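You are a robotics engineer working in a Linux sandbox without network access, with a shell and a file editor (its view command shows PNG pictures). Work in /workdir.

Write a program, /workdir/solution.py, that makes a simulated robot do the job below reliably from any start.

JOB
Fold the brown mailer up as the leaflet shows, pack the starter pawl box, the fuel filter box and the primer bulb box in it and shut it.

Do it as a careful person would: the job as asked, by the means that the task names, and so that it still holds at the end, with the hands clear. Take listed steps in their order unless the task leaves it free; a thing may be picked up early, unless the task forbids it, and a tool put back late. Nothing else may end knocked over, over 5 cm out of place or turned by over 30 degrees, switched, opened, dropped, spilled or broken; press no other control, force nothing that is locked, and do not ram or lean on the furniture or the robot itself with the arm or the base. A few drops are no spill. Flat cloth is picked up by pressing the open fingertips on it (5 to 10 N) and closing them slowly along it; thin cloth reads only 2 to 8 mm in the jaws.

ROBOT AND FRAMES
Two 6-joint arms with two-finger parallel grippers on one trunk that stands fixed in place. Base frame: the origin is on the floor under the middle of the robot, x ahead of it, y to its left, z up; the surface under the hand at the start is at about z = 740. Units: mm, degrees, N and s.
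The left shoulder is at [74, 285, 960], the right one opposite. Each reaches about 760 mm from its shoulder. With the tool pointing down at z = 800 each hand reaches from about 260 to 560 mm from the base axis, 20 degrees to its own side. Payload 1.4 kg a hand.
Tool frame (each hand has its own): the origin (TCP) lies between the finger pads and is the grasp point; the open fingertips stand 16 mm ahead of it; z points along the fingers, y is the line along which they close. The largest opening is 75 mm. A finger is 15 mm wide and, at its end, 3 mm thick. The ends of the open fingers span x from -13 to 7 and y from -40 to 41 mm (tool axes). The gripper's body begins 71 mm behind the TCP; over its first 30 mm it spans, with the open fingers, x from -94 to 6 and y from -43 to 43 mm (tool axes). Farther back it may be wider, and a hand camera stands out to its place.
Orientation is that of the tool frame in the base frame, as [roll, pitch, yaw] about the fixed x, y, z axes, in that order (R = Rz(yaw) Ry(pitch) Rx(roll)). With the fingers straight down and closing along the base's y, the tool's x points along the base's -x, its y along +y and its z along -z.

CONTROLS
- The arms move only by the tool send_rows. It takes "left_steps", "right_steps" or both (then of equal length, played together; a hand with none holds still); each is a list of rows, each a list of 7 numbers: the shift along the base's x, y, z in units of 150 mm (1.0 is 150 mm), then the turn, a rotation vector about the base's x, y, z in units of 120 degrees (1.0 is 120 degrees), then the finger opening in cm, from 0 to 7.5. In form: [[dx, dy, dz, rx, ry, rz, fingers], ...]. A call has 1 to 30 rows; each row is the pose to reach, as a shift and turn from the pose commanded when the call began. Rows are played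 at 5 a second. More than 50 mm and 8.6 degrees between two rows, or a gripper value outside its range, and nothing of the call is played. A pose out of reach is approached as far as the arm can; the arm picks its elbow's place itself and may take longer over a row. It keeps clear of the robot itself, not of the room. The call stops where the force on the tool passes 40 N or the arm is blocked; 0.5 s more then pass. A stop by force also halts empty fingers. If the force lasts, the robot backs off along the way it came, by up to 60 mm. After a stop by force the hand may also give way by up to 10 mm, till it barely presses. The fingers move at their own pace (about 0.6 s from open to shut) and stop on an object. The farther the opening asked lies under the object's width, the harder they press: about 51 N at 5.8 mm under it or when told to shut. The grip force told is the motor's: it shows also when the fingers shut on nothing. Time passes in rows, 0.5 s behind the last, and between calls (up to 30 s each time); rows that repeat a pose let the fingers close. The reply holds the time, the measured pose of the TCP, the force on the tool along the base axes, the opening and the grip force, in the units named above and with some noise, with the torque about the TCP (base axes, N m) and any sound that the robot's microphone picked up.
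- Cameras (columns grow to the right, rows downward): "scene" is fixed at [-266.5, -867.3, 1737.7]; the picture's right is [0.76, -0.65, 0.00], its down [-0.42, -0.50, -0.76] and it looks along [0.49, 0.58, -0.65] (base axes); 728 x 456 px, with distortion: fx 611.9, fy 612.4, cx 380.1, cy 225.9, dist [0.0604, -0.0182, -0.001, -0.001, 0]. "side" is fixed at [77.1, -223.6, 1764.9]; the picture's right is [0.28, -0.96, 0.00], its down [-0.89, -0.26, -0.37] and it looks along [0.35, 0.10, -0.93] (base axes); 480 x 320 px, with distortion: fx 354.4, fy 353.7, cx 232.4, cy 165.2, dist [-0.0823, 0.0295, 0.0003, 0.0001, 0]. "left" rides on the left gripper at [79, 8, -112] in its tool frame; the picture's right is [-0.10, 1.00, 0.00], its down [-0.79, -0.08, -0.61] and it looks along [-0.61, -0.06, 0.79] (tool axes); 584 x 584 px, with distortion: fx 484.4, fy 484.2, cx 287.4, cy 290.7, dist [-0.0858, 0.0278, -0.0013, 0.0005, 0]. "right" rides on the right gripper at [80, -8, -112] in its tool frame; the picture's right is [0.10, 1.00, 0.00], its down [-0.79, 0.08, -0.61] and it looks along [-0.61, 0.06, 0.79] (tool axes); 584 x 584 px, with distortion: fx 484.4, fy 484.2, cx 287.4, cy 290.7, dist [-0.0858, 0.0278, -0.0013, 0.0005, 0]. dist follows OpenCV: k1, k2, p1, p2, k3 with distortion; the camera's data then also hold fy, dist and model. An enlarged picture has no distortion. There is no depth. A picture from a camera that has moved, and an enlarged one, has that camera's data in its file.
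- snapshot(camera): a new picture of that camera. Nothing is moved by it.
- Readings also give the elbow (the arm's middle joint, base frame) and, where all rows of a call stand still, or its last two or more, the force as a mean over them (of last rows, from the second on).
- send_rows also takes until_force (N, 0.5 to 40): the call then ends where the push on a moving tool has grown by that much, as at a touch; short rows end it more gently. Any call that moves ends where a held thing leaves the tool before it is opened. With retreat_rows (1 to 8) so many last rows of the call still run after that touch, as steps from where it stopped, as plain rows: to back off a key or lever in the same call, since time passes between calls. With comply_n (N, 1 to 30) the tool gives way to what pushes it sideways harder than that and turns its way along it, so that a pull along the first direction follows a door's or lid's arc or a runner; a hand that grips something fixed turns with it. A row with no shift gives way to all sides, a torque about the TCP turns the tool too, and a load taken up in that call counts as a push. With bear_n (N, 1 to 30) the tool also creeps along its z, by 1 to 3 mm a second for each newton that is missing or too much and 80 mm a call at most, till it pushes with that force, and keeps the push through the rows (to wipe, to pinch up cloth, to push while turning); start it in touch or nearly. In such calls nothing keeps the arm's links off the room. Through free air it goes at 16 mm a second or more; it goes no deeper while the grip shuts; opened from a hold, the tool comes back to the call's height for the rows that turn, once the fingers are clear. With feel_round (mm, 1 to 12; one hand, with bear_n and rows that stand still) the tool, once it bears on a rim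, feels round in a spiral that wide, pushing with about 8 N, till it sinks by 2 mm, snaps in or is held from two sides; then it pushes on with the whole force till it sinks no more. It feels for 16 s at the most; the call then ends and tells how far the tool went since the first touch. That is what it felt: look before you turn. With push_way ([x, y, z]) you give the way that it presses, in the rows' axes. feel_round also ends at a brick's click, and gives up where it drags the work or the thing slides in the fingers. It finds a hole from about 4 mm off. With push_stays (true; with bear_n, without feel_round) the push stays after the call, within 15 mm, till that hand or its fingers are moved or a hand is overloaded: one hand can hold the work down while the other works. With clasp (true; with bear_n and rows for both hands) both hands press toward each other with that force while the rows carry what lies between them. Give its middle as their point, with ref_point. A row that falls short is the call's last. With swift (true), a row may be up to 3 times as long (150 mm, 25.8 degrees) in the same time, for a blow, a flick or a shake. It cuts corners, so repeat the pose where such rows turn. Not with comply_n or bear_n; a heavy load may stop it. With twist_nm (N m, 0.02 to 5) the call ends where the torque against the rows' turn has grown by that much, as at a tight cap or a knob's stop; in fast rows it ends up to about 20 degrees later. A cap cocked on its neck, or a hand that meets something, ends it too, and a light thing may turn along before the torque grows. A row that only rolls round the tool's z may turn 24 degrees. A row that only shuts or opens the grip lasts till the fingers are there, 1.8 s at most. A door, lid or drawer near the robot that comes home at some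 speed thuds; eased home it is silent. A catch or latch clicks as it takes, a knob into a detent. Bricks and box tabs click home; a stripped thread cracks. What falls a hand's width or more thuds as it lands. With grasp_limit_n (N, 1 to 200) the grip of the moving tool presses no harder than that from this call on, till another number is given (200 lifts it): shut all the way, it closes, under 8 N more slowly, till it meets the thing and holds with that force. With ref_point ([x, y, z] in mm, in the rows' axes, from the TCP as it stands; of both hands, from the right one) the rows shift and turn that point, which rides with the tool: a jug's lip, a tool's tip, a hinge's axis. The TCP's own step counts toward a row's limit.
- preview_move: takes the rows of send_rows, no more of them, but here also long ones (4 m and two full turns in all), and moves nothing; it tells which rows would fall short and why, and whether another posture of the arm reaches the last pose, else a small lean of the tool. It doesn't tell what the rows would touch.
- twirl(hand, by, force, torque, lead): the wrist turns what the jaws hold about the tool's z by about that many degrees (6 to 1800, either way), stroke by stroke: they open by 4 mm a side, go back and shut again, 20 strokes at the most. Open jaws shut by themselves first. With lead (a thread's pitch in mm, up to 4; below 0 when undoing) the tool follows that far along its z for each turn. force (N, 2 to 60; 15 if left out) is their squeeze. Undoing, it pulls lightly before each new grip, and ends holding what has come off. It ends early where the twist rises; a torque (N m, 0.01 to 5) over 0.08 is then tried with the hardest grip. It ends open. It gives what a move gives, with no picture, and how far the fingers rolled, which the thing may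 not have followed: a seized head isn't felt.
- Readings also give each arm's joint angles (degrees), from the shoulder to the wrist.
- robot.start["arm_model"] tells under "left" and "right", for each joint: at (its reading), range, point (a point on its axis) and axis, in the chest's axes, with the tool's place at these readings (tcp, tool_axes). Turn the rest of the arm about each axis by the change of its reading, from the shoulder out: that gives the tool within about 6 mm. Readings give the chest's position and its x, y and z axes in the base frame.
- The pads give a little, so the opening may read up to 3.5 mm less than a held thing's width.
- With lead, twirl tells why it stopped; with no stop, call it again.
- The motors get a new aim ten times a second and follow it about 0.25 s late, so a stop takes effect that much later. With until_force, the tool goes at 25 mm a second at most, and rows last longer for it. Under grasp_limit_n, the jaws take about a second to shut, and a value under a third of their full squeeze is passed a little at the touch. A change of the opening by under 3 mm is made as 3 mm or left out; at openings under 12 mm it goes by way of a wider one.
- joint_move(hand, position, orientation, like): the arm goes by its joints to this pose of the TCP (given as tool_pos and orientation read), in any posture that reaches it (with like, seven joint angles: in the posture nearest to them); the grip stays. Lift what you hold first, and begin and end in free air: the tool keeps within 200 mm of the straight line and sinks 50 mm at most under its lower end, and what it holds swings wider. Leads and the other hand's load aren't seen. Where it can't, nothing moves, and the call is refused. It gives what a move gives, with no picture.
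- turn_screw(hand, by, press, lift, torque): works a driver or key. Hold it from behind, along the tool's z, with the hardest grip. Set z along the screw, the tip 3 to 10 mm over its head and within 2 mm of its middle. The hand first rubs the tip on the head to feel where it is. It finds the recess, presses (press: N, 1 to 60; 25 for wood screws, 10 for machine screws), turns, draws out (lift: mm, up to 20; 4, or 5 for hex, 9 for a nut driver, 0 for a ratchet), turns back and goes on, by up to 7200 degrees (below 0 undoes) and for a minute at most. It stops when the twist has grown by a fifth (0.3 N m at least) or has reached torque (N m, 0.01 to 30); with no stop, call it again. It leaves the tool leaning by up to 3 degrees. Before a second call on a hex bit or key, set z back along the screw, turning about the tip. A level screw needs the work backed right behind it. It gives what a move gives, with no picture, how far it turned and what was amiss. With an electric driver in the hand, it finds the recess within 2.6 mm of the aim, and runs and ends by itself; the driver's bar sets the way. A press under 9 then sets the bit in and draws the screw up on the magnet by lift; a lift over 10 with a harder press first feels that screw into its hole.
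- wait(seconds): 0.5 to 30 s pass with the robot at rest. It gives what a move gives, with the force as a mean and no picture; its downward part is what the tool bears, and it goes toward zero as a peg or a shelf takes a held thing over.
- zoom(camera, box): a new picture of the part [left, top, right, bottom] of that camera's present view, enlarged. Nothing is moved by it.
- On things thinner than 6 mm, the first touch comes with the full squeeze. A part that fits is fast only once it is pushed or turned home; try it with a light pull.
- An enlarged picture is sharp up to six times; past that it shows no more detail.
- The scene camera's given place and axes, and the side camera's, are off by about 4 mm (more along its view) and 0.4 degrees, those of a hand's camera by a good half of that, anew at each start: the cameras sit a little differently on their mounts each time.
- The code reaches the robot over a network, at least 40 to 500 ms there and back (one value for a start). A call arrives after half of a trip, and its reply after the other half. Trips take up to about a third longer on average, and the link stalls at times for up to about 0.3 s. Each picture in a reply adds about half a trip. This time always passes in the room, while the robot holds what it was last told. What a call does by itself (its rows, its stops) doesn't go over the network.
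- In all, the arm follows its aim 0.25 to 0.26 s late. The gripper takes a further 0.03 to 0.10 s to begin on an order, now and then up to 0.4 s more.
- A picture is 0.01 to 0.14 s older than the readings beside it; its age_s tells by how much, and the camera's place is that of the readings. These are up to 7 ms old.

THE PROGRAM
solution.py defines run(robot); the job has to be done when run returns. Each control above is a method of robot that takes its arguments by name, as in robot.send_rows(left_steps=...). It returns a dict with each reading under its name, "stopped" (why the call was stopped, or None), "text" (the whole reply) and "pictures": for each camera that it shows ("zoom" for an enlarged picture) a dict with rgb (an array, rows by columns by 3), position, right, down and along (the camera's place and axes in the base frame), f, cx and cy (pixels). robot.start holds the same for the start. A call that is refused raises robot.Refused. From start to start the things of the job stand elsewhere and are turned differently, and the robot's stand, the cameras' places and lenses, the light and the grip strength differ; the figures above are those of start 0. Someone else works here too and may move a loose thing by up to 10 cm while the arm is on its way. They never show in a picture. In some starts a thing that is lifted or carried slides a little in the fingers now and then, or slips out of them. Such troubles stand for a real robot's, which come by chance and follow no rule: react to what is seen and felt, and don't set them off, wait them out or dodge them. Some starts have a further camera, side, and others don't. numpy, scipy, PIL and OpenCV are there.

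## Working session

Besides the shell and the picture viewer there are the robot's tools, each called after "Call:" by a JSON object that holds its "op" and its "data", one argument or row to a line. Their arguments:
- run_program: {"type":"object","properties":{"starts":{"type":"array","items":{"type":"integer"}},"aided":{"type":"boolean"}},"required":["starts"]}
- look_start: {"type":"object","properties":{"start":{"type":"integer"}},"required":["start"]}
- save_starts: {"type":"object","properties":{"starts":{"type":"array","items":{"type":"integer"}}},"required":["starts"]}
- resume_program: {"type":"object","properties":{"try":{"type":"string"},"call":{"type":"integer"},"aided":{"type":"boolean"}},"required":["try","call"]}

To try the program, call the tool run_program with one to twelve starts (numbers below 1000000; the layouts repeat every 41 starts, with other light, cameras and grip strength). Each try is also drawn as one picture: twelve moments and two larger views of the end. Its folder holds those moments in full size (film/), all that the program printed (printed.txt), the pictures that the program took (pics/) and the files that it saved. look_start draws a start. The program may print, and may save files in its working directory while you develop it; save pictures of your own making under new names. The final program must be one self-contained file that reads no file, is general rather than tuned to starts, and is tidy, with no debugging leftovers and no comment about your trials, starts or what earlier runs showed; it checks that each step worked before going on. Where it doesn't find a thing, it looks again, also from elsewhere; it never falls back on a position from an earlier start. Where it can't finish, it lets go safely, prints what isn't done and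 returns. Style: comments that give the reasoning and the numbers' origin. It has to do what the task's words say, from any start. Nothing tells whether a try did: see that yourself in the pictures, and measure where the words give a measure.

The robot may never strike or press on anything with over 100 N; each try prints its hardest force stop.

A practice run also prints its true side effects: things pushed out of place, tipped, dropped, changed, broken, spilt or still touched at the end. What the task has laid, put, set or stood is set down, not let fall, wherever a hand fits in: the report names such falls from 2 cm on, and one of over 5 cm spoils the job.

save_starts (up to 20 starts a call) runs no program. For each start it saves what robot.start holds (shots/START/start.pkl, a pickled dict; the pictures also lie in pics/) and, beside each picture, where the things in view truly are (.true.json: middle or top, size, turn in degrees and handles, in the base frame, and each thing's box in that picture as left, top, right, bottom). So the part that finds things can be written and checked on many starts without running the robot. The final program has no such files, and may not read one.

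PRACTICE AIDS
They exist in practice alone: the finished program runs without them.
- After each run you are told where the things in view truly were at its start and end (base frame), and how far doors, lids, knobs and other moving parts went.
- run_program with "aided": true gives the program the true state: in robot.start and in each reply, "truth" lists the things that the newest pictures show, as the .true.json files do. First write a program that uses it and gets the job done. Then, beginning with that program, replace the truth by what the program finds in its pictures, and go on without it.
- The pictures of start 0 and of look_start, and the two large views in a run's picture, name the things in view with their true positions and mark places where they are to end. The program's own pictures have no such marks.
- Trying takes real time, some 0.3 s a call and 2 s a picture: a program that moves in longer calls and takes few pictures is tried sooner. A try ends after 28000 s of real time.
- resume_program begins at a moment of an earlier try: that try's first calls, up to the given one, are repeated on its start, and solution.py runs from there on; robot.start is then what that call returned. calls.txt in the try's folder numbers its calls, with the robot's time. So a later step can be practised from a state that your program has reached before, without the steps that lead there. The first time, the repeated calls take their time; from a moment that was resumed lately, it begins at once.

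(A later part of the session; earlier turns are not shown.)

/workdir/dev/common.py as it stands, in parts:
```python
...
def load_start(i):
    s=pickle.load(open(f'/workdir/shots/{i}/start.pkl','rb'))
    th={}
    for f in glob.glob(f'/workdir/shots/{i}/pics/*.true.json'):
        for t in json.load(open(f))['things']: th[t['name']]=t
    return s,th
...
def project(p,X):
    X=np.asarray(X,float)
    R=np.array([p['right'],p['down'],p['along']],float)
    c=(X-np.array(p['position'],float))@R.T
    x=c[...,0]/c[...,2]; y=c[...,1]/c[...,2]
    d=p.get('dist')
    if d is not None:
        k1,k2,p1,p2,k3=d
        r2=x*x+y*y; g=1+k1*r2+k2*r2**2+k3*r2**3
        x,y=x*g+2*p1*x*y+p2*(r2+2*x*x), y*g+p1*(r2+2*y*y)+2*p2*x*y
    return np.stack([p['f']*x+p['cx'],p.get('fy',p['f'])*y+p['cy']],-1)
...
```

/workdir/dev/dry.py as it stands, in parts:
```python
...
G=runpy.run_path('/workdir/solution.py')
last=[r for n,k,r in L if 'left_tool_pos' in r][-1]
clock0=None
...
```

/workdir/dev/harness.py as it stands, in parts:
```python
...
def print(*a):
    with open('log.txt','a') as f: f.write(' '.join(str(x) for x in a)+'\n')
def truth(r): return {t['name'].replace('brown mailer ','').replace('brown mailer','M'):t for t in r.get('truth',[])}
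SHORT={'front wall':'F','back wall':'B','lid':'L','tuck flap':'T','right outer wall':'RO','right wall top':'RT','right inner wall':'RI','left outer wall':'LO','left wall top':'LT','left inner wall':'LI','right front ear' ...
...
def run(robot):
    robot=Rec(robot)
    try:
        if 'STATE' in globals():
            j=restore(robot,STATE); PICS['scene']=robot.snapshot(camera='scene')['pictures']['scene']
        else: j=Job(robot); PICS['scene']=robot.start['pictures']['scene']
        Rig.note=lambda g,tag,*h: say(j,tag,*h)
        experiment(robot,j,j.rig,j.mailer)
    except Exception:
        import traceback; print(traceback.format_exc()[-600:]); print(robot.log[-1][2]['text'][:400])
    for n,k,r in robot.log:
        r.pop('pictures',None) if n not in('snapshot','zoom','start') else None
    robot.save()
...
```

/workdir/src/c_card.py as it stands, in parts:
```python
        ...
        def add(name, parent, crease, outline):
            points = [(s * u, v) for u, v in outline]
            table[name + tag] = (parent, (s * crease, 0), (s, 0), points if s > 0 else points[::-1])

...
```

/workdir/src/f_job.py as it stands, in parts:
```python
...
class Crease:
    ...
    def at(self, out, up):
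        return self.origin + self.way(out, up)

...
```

View /tmp/m.png

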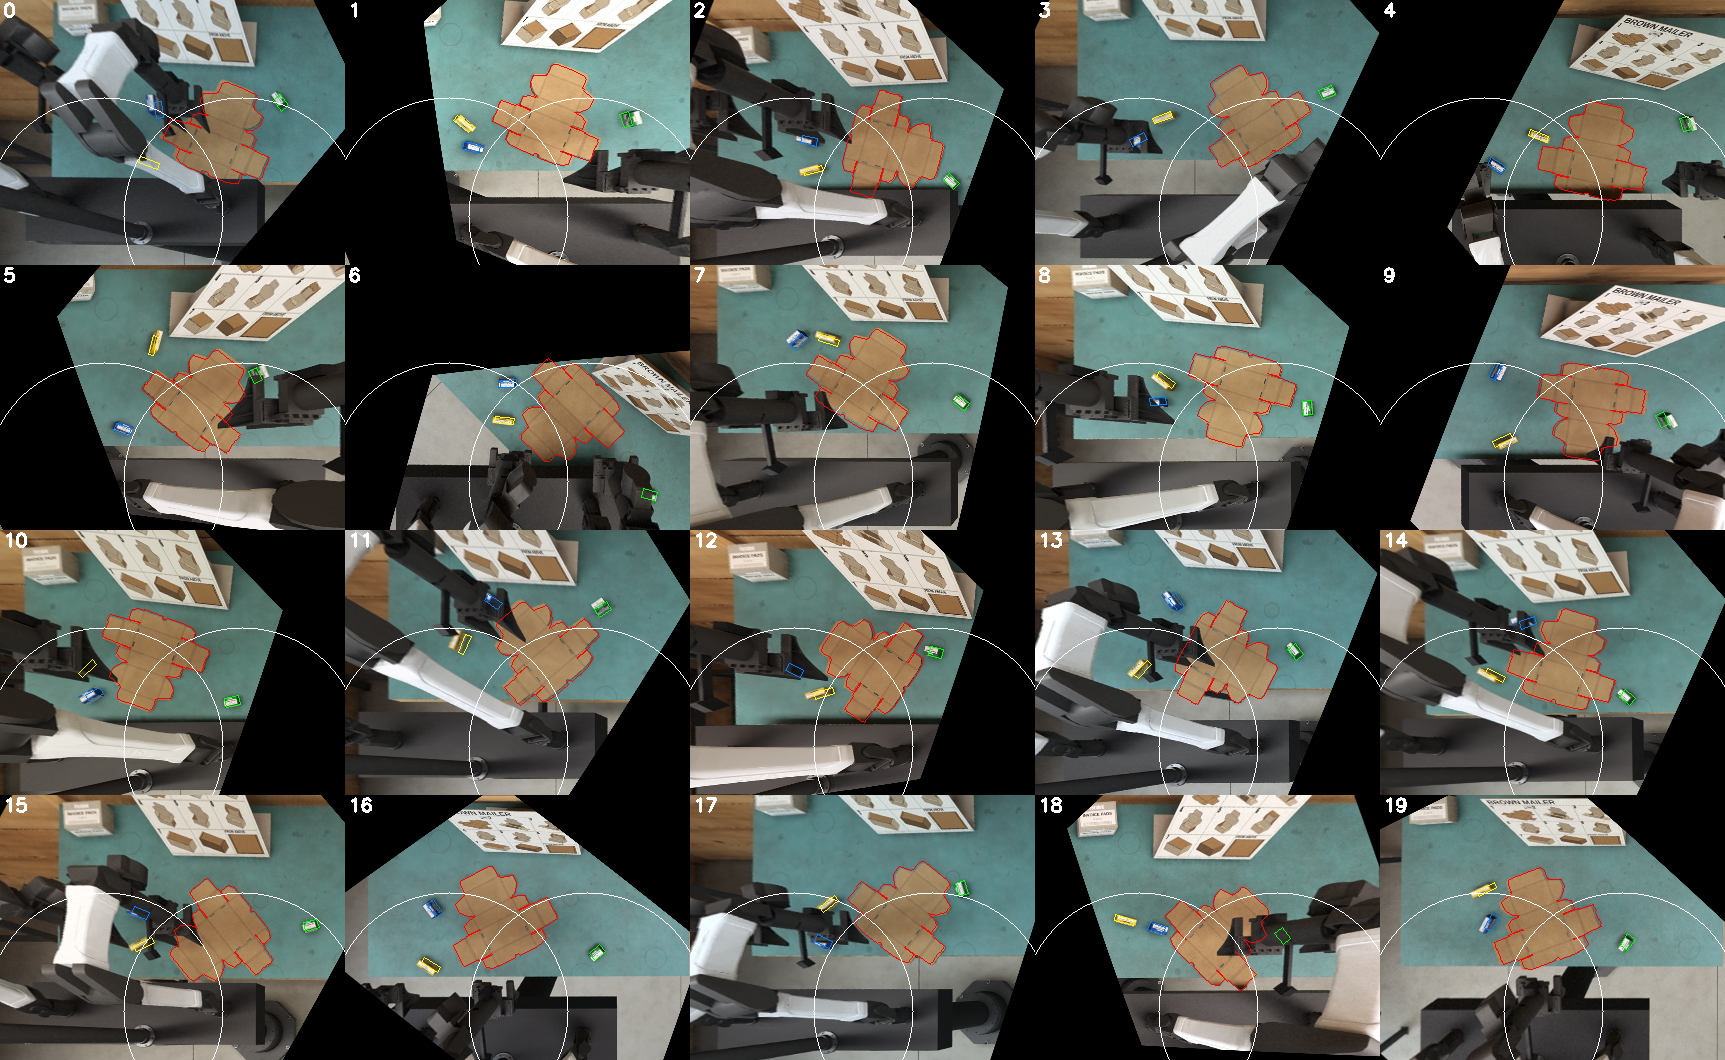

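Call:
{"op": "save_starts", "data": {
  "starts": [41,42,43,44,45,46,47,48,49,50,51,52,53,54,55,56,57,58,59,60]
}}

```text
shots/41: start.pkl, pics/000_scene.true.json, pics/000_right.true.json, pics/000_left.true.json, pics/000_side.true.json
shots/42: start.pkl, pics/000_scene.true.json, pics/000_right.true.json, pics/000_left.true.json, pics/000_side.true.json
shots/43: start.pkl, pics/000_scene.true.json, pics/000_right.true.json, pics/000_left.true.json, pics/000_side.true.json
shots/44: start.pkl, pics/000_scene.true.json, pics/000_right.true.json, pics/000_left.true.json, pics/000_side.true.json
shots/45: start.pkl, pics/000_scene.true.json, pics/000_right.true.json, pics/000_left.true.json, pics/000_side.true.json
shots/46: start.pkl, pics/000_scene.true.json, pics/000_right.true.json, pics/000_left.true.json, pics/000_side.true.json
shots/47: start.pkl, pics/000_scene.true.json, pics/000_right.true.json, pics/000_left.true.json, pics/000_side.true.json
shots/48: start.pkl, pics/000_scene.true.json, pics/000_right.true.json, pics/000_left.true.json, pics/000_side.true.json
shots/49: start.pkl, pics/000_scene.true.json, pics/000_right.true.json, pics/000_left.true.json, pics/000_side.true.json
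shots/50: start.pkl, pics/000_scene.true.json, pics/000_right.true.json, pics/000_left.true.json, pics/000_side.true.json
shots/51: start.pkl, pics/000_scene.true.json, pics/000_right.true.json, pics/000_left.true.json, pics/000_side.true.json
shots/52: start.pkl, pics/000_scene.true.json, pics/000_right.true.json, pics/000_left.true.json, pics/000_side.true.json
shots/53: start.pkl, pics/000_scene.true.json, pics/000_right.true.json, pics/000_left.true.json, pics/000_side.true.json
shots/54: start.pkl, pics/000_scene.true.json, pics/000_right.true.json, pics/000_left.true.json, pics/000_side.true.json
shots/55: start.pkl, pics/000_scene.true.json, pics/000_right.true.json, pics/000_left.true.json, pics/000_side.true.json
shots/56: start.pkl, pics/000_scene.true.json, pics/000_right.true.json, pics/000_left.true.json, pics/000_side.true.json
shots/57: start.pkl, pics/000_scene.true.json, pics/000_right.true.json, pics/000_left.true.json, pics/000_side.true.json
shots/58: start.pkl, pics/000_scene.true.json, pics/000_right.true.json, pics/000_left.true.json, pics/000_side.true.json
shots/59: start.pkl, pics/000_scene.true.json, pics/000_right.true.json, pics/000_left.true.json, pics/000_side.true.json
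shots/60: start.pkl, pics/000_scene.true.json, pics/000_right.true.json, pics/000_left.true.json, pics/000_side.true.json
```

```bash
cd /workdir; python3 - <<'E'
import sys; sys.path.insert(0,'dev')
from common import *
ims=[]
for i in range(41,61):
    s,th=load_start(i); s0,th0=load_start(i-41); p=s['pictures']['scene']
    print(i,th['brown mailer']['centre'][:2],th['brown mailer']['yaw'],th0['brown mailer']['centre'][:2],np.round(p['position']),np.round(s0['pictures']['scene']['position']),round(p['f']),list(s['pictures']), np.round(s['left_tool_pos']),np.round(s['right_tool_pos']))
    im=cv2.resize(p['rgb'][:,:,::-1],(364,228),interpolation=cv2.INTER_AREA); cv2.putText(im,str(i),(3,16),0,.6,(255,255,255),2); ims.append(im)
cv2.imwrite('/tmp/m.png',np.vstack([np.hstack(ims[i:i+5]) for i in range(0,20,5)]))
E
```

```text
41 [355.0, -188.0] -112.0 [355.0, -188.0] [ 238. -953. 1353.] [-266. -867. 1738.] 612 ['scene', 'right', 'left', 'side'] [274.  25. 952.] [ 289. -266.  951.]
42 [434.0, -120.0] -112.0 [434.0, -120.0] [ 357.  492. 1600.] [ 359.  685. 1363.] 419 ['scene', 'right', 'left', 'side'] [268.  50. 953.] [ 300. -147. 1000.]
43 [376.0, -56.0] 164.0 [376.0, -56.0] [ 144. -862. 1367.] [  88. -765. 1488.] 566 ['scene', 'right', 'left', 'side'] [359. 166. 954.] [ 358. -168.  954.]
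44 [440.0, -225.0] -58.0 [440.0, -225.0] [ 413.  537. 1681.] [ 256. -633. 1680.] 418 ['scene', 'right', 'left', 'side'] [293. 410. 952.] [ 300. -256.  978.]
45 [269.0, -171.0] -102.0 [269.0, -171.0] [ 150.  446. 1701.] [ 652.  435. 1680.] 422 ['scene', 'right', 'left', 'side'] [308. 378. 948.] [ 348. -333.  952.]
46 [361.0, -79.0] -127.0 [361.0, -79.0] [ 758.  273. 1605.] [ 228.  612. 1390.] 528 ['scene', 'right', 'left', 'side'] [328.  80. 953.] [ 373. -197.  952.]
47 [401.0, -264.0] 46.0 [401.0, -264.0] [ 838. -229. 1582.] [ 777. -147. 1632.] 546 ['scene', 'right', 'left', 'side'] [272. -41. 955.] [ 266. -363. 1016.]
48 [443.0, 27.0] -122.0 [443.0, 27.0] [ -17. -952. 1702.] [ 325. -747. 1526.] 612 ['scene', 'right', 'left', 'side'] [ 294.  163. 1011.] [ 315. -113.  989.]
49 [503.0, -150.0] 73.0 [503.0, -150.0] [ -218. -1319.  1814.] [ 212. -808. 1425.] 612 ['scene', 'right', 'left', 'side'] [267.  51. 953.] [ 364. -279.  953.]
50 [442.0, -167.0] 81.0 [442.0, -167.0] [ 446. 1013. 1592.] [ 618.  878. 1739.] 612 ['scene', 'right', 'left', 'side'] [270.  42. 952.] [ 376. -255.  953.]
51 [510.0, 74.0] 70.0 [510.0, 74.0] [ 179. -575. 1540.] [ 120. -667. 1407.] 503 ['scene', 'right', 'left', 'side'] [329. 264. 952.] [ 265.  -61. 1008.]
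52 [428.0, -149.0] -49.0 [428.0, -149.0] [ 114. -716. 1408.] [ -76. -985. 1542.] 612 ['scene', 'right', 'left', 'side'] [356. 482. 953.] [ 327. -223.  994.]
53 [382.0, -94.0] -35.0 [382.0, -94.0] [ 122. -780. 1444.] [ 197. -842. 1376.] 612 ['scene', 'right', 'left', 'side'] [315. 116. 953.] [ 309. -124.  953.]
54 [468.0, -19.0] 152.0 [468.0, -19.0] [ 251. -686. 1572.] [   93. -1014.  1683.] 608 ['scene', 'right', 'left', 'side'] [311. 119. 954.] [ 313. -116.  954.]
55 [367.0, -37.0] -107.0 [367.0, -37.0] [ 338. -665. 1582.] [  -15. -1009.  1631.] 581 ['scene', 'right', 'left', 'side'] [315. 108. 953.] [ 254.  -95. 1007.]
56 [431.0, -254.0] 39.0 [431.0, -254.0] [  -73. -1229.  1557.] [  -62. -1005.  1820.] 612 ['scene', 'right', 'left', 'side'] [275.  15. 954.] [ 288. -271. 1022.]
57 [407.0, 54.0] -63.0 [407.0, 54.0] [-216. 1080. 2143.] [ 815. -418. 1676.] 612 ['scene', 'right', 'left', 'side'] [326. 266. 953.] [326. -75. 954.]
58 [445.0, -143.0] -128.0 [445.0, -143.0] [ 324.  588. 1446.] [  165. -1423.  1883.] 470 ['scene', 'right', 'left', 'side'] [269.  59. 987.] [ 349. -186.  953.]
59 [348.0, -12.0] -135.0 [348.0, -12.0] [-371. 1099. 1890.] [ 287.  668. 1529.] 612 ['scene', 'right', 'left', 'side'] [333. 217. 953.] [ 312. -118.  954.]
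60 [396.0, 21.0] -69.0 [396.0, 21.0] [ 912. -398. 1631.] [ 801. -441. 1666.] 449 ['scene', 'right', 'left', 'side'] [240. 485. 981.] [ 311. -120.  954.]
```

View /tmp/m.png

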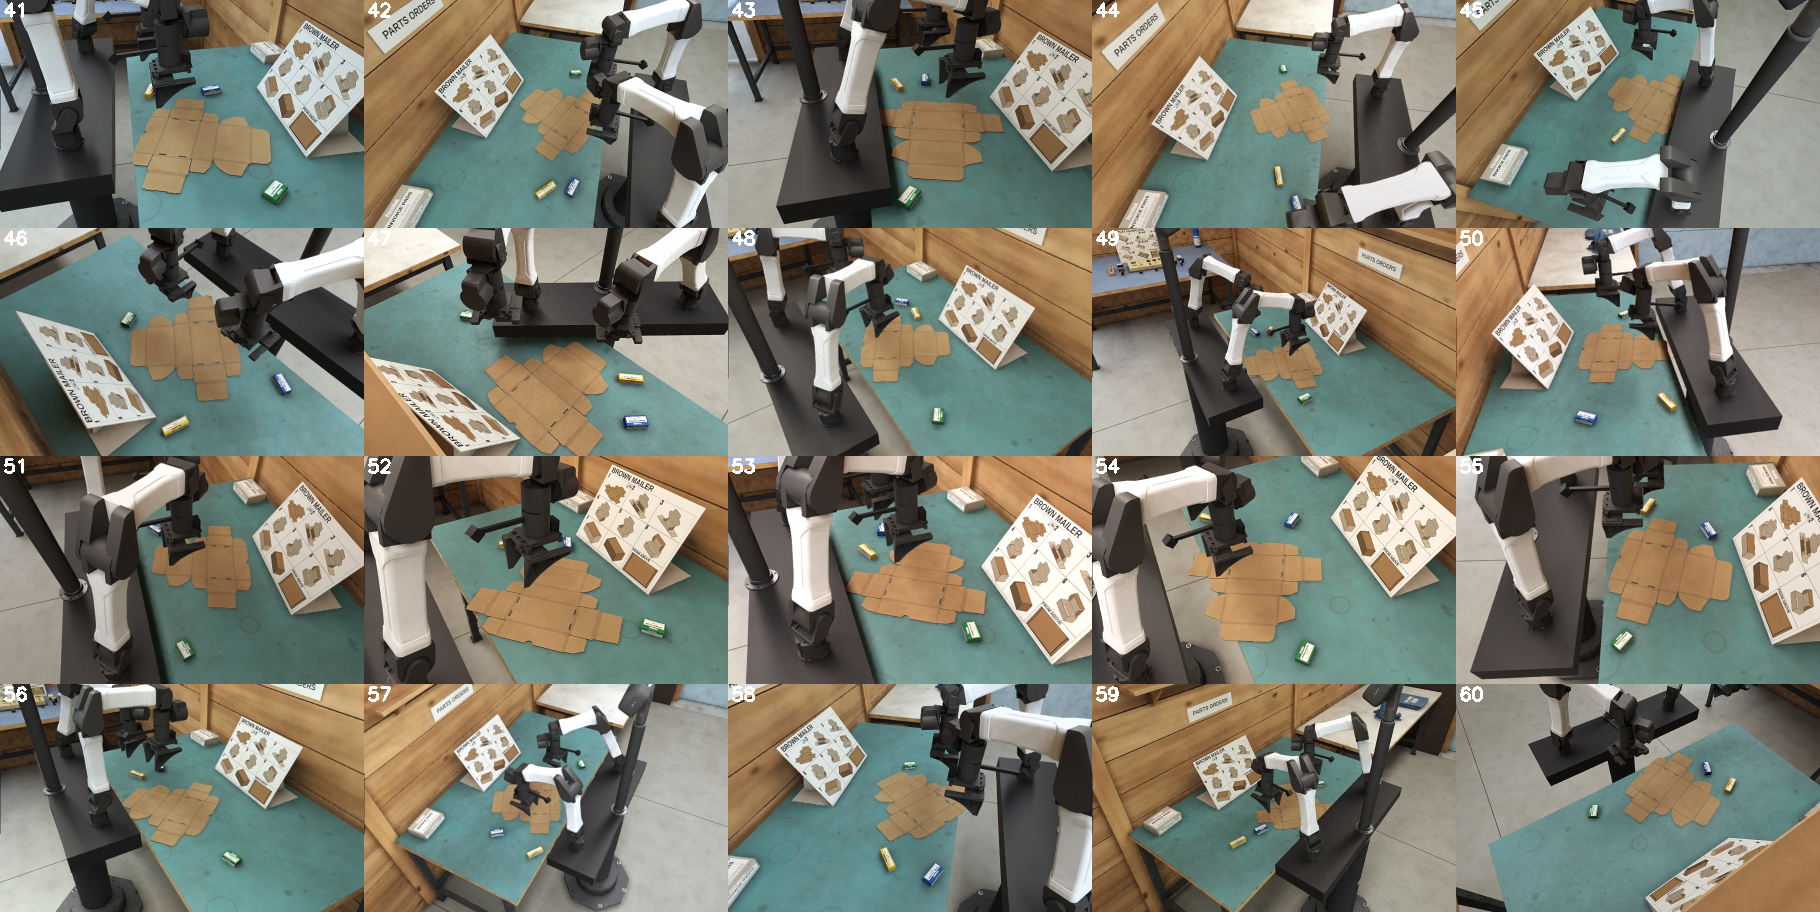

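```bash
cd /workdir; grep -v '^STATE' runs/040_start2/solution.py | tail -45 | cut -c1-260; python3 - <<'E'
import sys; sys.path.insert(0,'dev')
from common import *
ims=[]
for i,c in ((41,'left'),(44,'left'),(45,'right'),(48,'left'),(50,'left'),(52,'right'),(54,'left'),(59,'left'),(56,'left'),(16,'left')):
    s,th=load_start(i); p=s['pictures'][c]
    im=cv2.resize(p['rgb'][:,:,::-1],(350,350),interpolation=cv2.INTER_AREA); cv2.putText(im,f'{i}{c}',(3,16),0,.6,(255,255,255),2); ims.append(im)
cv2.imwrite('/tmp/m.png',np.vstack([np.hstack(ims[i:i+5]) for i in range(0,10,5)]))
E
```

```text
BODY=np.array([(-10,30,-92,17),(-10,-30,-92,17),(-78,30,-92,17),(-78,-30,-92,17),(-44,25,-95,21),(-44,-25,-95,21),(-82,0,-112,16),(-44,0,-125,30),(-44,0,-160,30),(20,2,-138,6),(50,5,-138,6),(86,8,-137,16)],float)
def balls(side,q,op):
    P,R,pts,ax=chain(side,q)
    b=np.vstack([(FING+[0,op/2,0,0])*[1,s,1,1] for s in(1,-1)]+[BODY*[1,side,1,1]])
    return np.vstack([P+b[:,:3]@R.T,pts[4],pts[4]+68*ax[4],pts[3],(pts[3]+pts[4])/2]),np.r_[b[:,3],36,33,42,36]
def armgap(ql,ol,qr,orr,fingers=True):
    c1,r1=balls(1,ql,ol); c2,r2=balls(-1,qr,orr); D=np.linalg.norm(c1[:,None]-c2,axis=2)-r1[:,None]-r2
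    if not fingers: D[:14,:14]=999; D[[0,1,7,8]]=999; D[:,[0,1,7,8]]=999
    return D.min()
def posed(name,P,R,op,push=(0,0,0),finger=0):
    a=Arm(name); a.model=ArmModel(a.side,np.zeros(23)); q=inverse(a.side,np.asarray(P,float)-finger*op/2*R[:,1],R)
    return None if q is None else (q,q+a.load(q,np.asarray(push,float))*(1/STIFFNESS+ArmModel(1).flex),op)
def report(l,r):
    if l is None or r is None: return 'unreachable'
    return f"margin {margin(l[0]):.0f}/{margin(l[1]):.0f} {margin(r[0]):.0f}/{margin(r[1]):.0f} body {body_clearance(1,l[1]):.0f} {body_clearance(-1,r[1]):.0f} gap real {armgap(l[0],l[2],r[0],r[2]):.0f} cmd {armgap(l[1],l[2],r[1],r[2],False):.0f}"
def _lost(self,names): raise Trouble('STOP '+str(self.reply['stopped'])+str([l for l in self.reply['text'].split('\n') if 'reach' in l]))
Rig.lost_track=_lost
PICS={}
def run(robot):
    robot=Rec(robot); j=restore(robot,STATE); g=j.rig; m=j.mailer
    PICS['scene']=robot.snapshot(camera='scene')['pictures']['scene']
    robot.snapshot(camera='side')
    F,B='left','right'
    c=Crease(m,'front',aside=-28); L=lambda t: leaning(c.out,t,BACKWARD)
    j.hold(B,c.at(-72,5),turn(c.out,10)@leaning(-c.out,45,BACKWARD),c.way(5.5,-20))
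    j.get_under(F,c,63,15,26,14.5,6)
    g.move(**{F:Step(c.polar(48,18,TOUCH),push=c.turned(-4,-4,18))},speed=10); say(j,'wedge',F)
    j.sweep(F,c,[(48,a,L(np.interp(a,[60,130],[52,70]))) for a in (35,50,68,86,104,122,138,150)],220)
    g.move(**{F:Step(c.polar(48,150,TOUCH),push=c.turned(0,-15,148))},speed=12,pause=4); say(j,'pressed',F)
    g.move(**{F:[Step(c.polar(48,a,TOUCH),push=c.turned(0,-f,a)) for a,f in ((145,5),(120,3),(95,1),(70,0))]+[Step(c.at(45,90))]},speed=16); say(j,'released',F)
    g.move(**{B:[Step(c.at(-72,5)),Step(c.at(-76,55)),Step(c.at(-150,100))]}); say(j,'off',F,B)
    g.move(**{F:Step(c.at(-36,95),L(15),POKE)})
    g.move(**{F:Step(c.at(-36,15))}); g.settle(F)
    g.move(**{F:[Step(c.at(-36,5)),Step(c.at(-36,5),push=c.way(-2,-18))]},speed=12,pause=1); say(j,'hold',F)
    dump(j,'front')
    b=Crease(m,'back',aside=50); K=lambda a: leaning(b.out,a,BACKWARD)
    j.get_under(B,b,229,26,26,6,2)
    robot.snapshot(camera='side')
    dump(j,'under')
    j.sweep(B,b,[(r,a,K(np.interp(a,[90,130],[52,70]))) for r,a in ((203,8),(203,18),(203,30),(200,45),(195,60),(180,75),(140,85),(100,90),(70,95),(48,100),(48,112),(48,124),(48,135),(48,144),(48,150),(48,152))],200,most=20)
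    robot.snapshot(camera='side'); peek(j,m.at(0,0,60),90)
    g.move(**{B:[Step(b.polar(48,a,TOUCH),push=b.turned(0,-f,a)) for a,f in ((145,8),(120,3),(95,1),(70,0))]+[Step(b.at(110,60))]},speed=12)
    say(j,'released',F,B)
    robot.snapshot(camera='side'); g.take(robot.wait(seconds=.5)); say(j,'end')
    dump(j,'walls')
```

View /tmp/m.png

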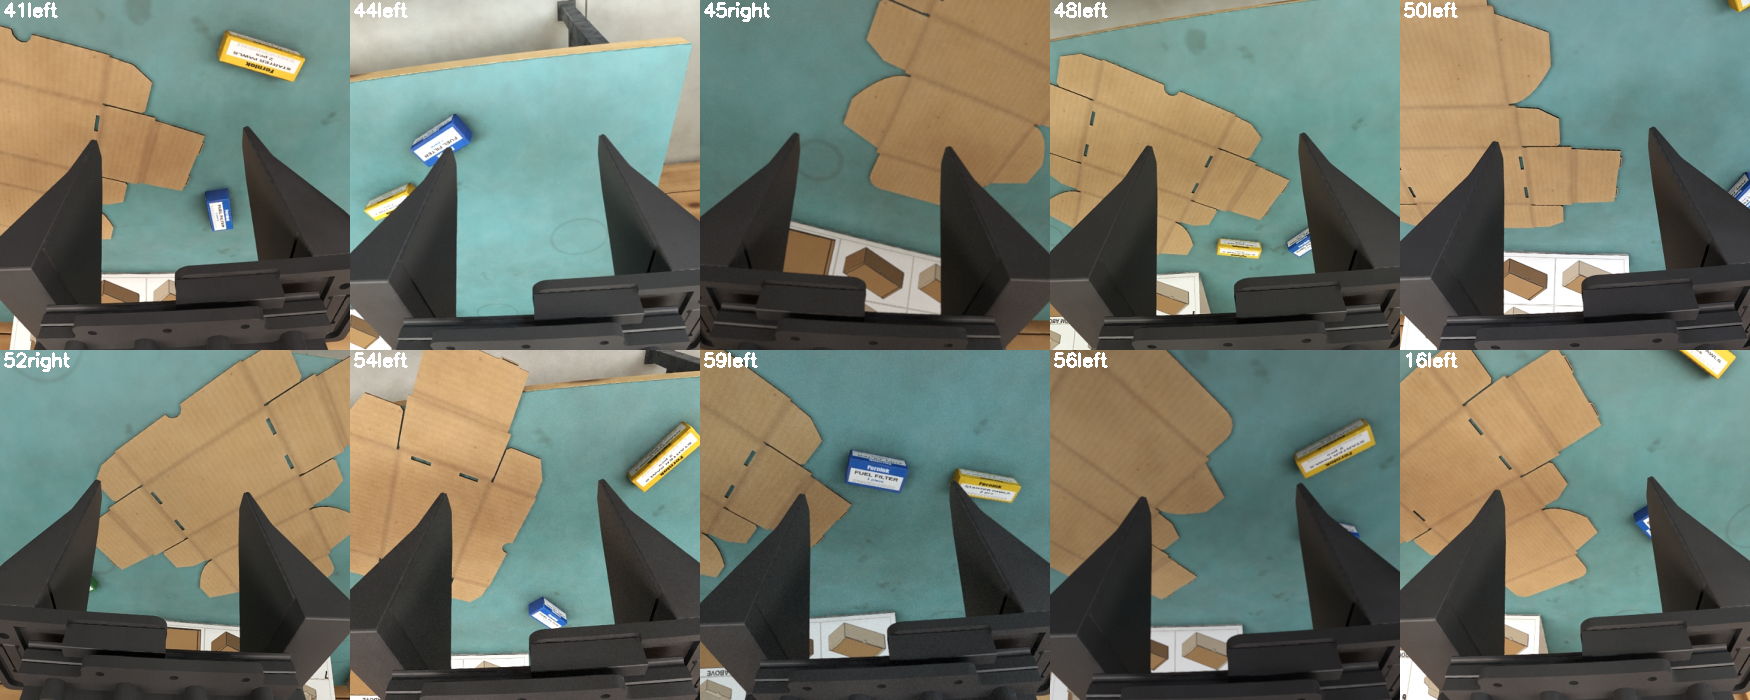

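```bash
cd /workdir; cat > /tmp/c.py <<'E'
import sys; sys.path.insert(0,'dev')
from common import *
H=np.zeros((500,500,3),np.float32); N=np.zeros((500,500),np.float32); out=[]
for i in list(range(20))+list(range(41,61)):
    s,th=load_start(i)
    for c in ('left','right'):
        rgb=cv2.GaussianBlur(s['pictures'][c]['rgb'].astype(np.float32),(0,0),.8)[:440]
        L=np.log(rgb+8); a=L[...,0]-L[...,1]; b=L[...,2]-L[...,1]
        t=(a<-.17)&(a>-.8)&(abs(b)<.25)&(rgb[...,1]>60)
        k=(a>.12)&(b<-.2)&(b>-.7)&(rgb[...,0]>80)
        f=(rgb.max(2)<70)&(rgb.max(2)>35)&~t
        if t.sum()<3000: continue
        ta,tb=np.median(a[t]),np.median(b[t])
        out.append([ta,tb,np.median(rgb[...,1][t]),*(( np.median(a[k]),np.median(b[k])) if k.sum()>3000 else (np.nan,np.nan)),np.median(a[f]),np.median(b[f])])
        x=np.clip(((a-ta)*140+200),0,499).astype(int); y=np.clip((-(b-tb)*140+180),0,499).astype(int); ok=rgb.max(2)>30
        np.add.at(N,(y[ok],x[ok]),1); np.add.at(H,(y[ok],x[ok]),rgb[ok])
out=np.array(out); np.set_printoptions(precision=2,suppress=True); print(np.nanpercentile(out,[0,5,50,95,100],axis=0)); print(np.nanpercentile(out[:,3:5]-out[:,:2],[0,5,50,95,100],axis=0))
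im=(H/np.maximum(N,1)[...,None]); im[N<12]=0
d=np.clip(np.log10(N+1)*45,0,255)[...,None].repeat(3,2)
for m in (im,d):
    for k in np.arange(-1,2.1,.5): m[:,int(200+140*k)][::4]=128; m[int(180+140*k)][::4]=128
cv2.imwrite('/tmp/m.png',np.hstack([im[:,:,::-1],d]).astype(np.uint8))
E
python3 /tmp/c.py
```

```text
[[ -0.36  -0.07 109.64   0.13  -0.44  -0.05  -0.08]
 [ -0.34  -0.06 123.35   0.15  -0.37  -0.03  -0.07]
 [ -0.28  -0.03 148.85   0.2   -0.33   0.02  -0.03]
 [ -0.25   0.01 168.37   0.26  -0.3    0.06   0.01]
 [ -0.22   0.03 198.2    0.31  -0.27   0.08   0.03]]
[[ 0.46 -0.37]
 [ 0.47 -0.32]
 [ 0.49 -0.3 ]
 [ 0.52 -0.3 ]
 [ 0.57 -0.29]]
```

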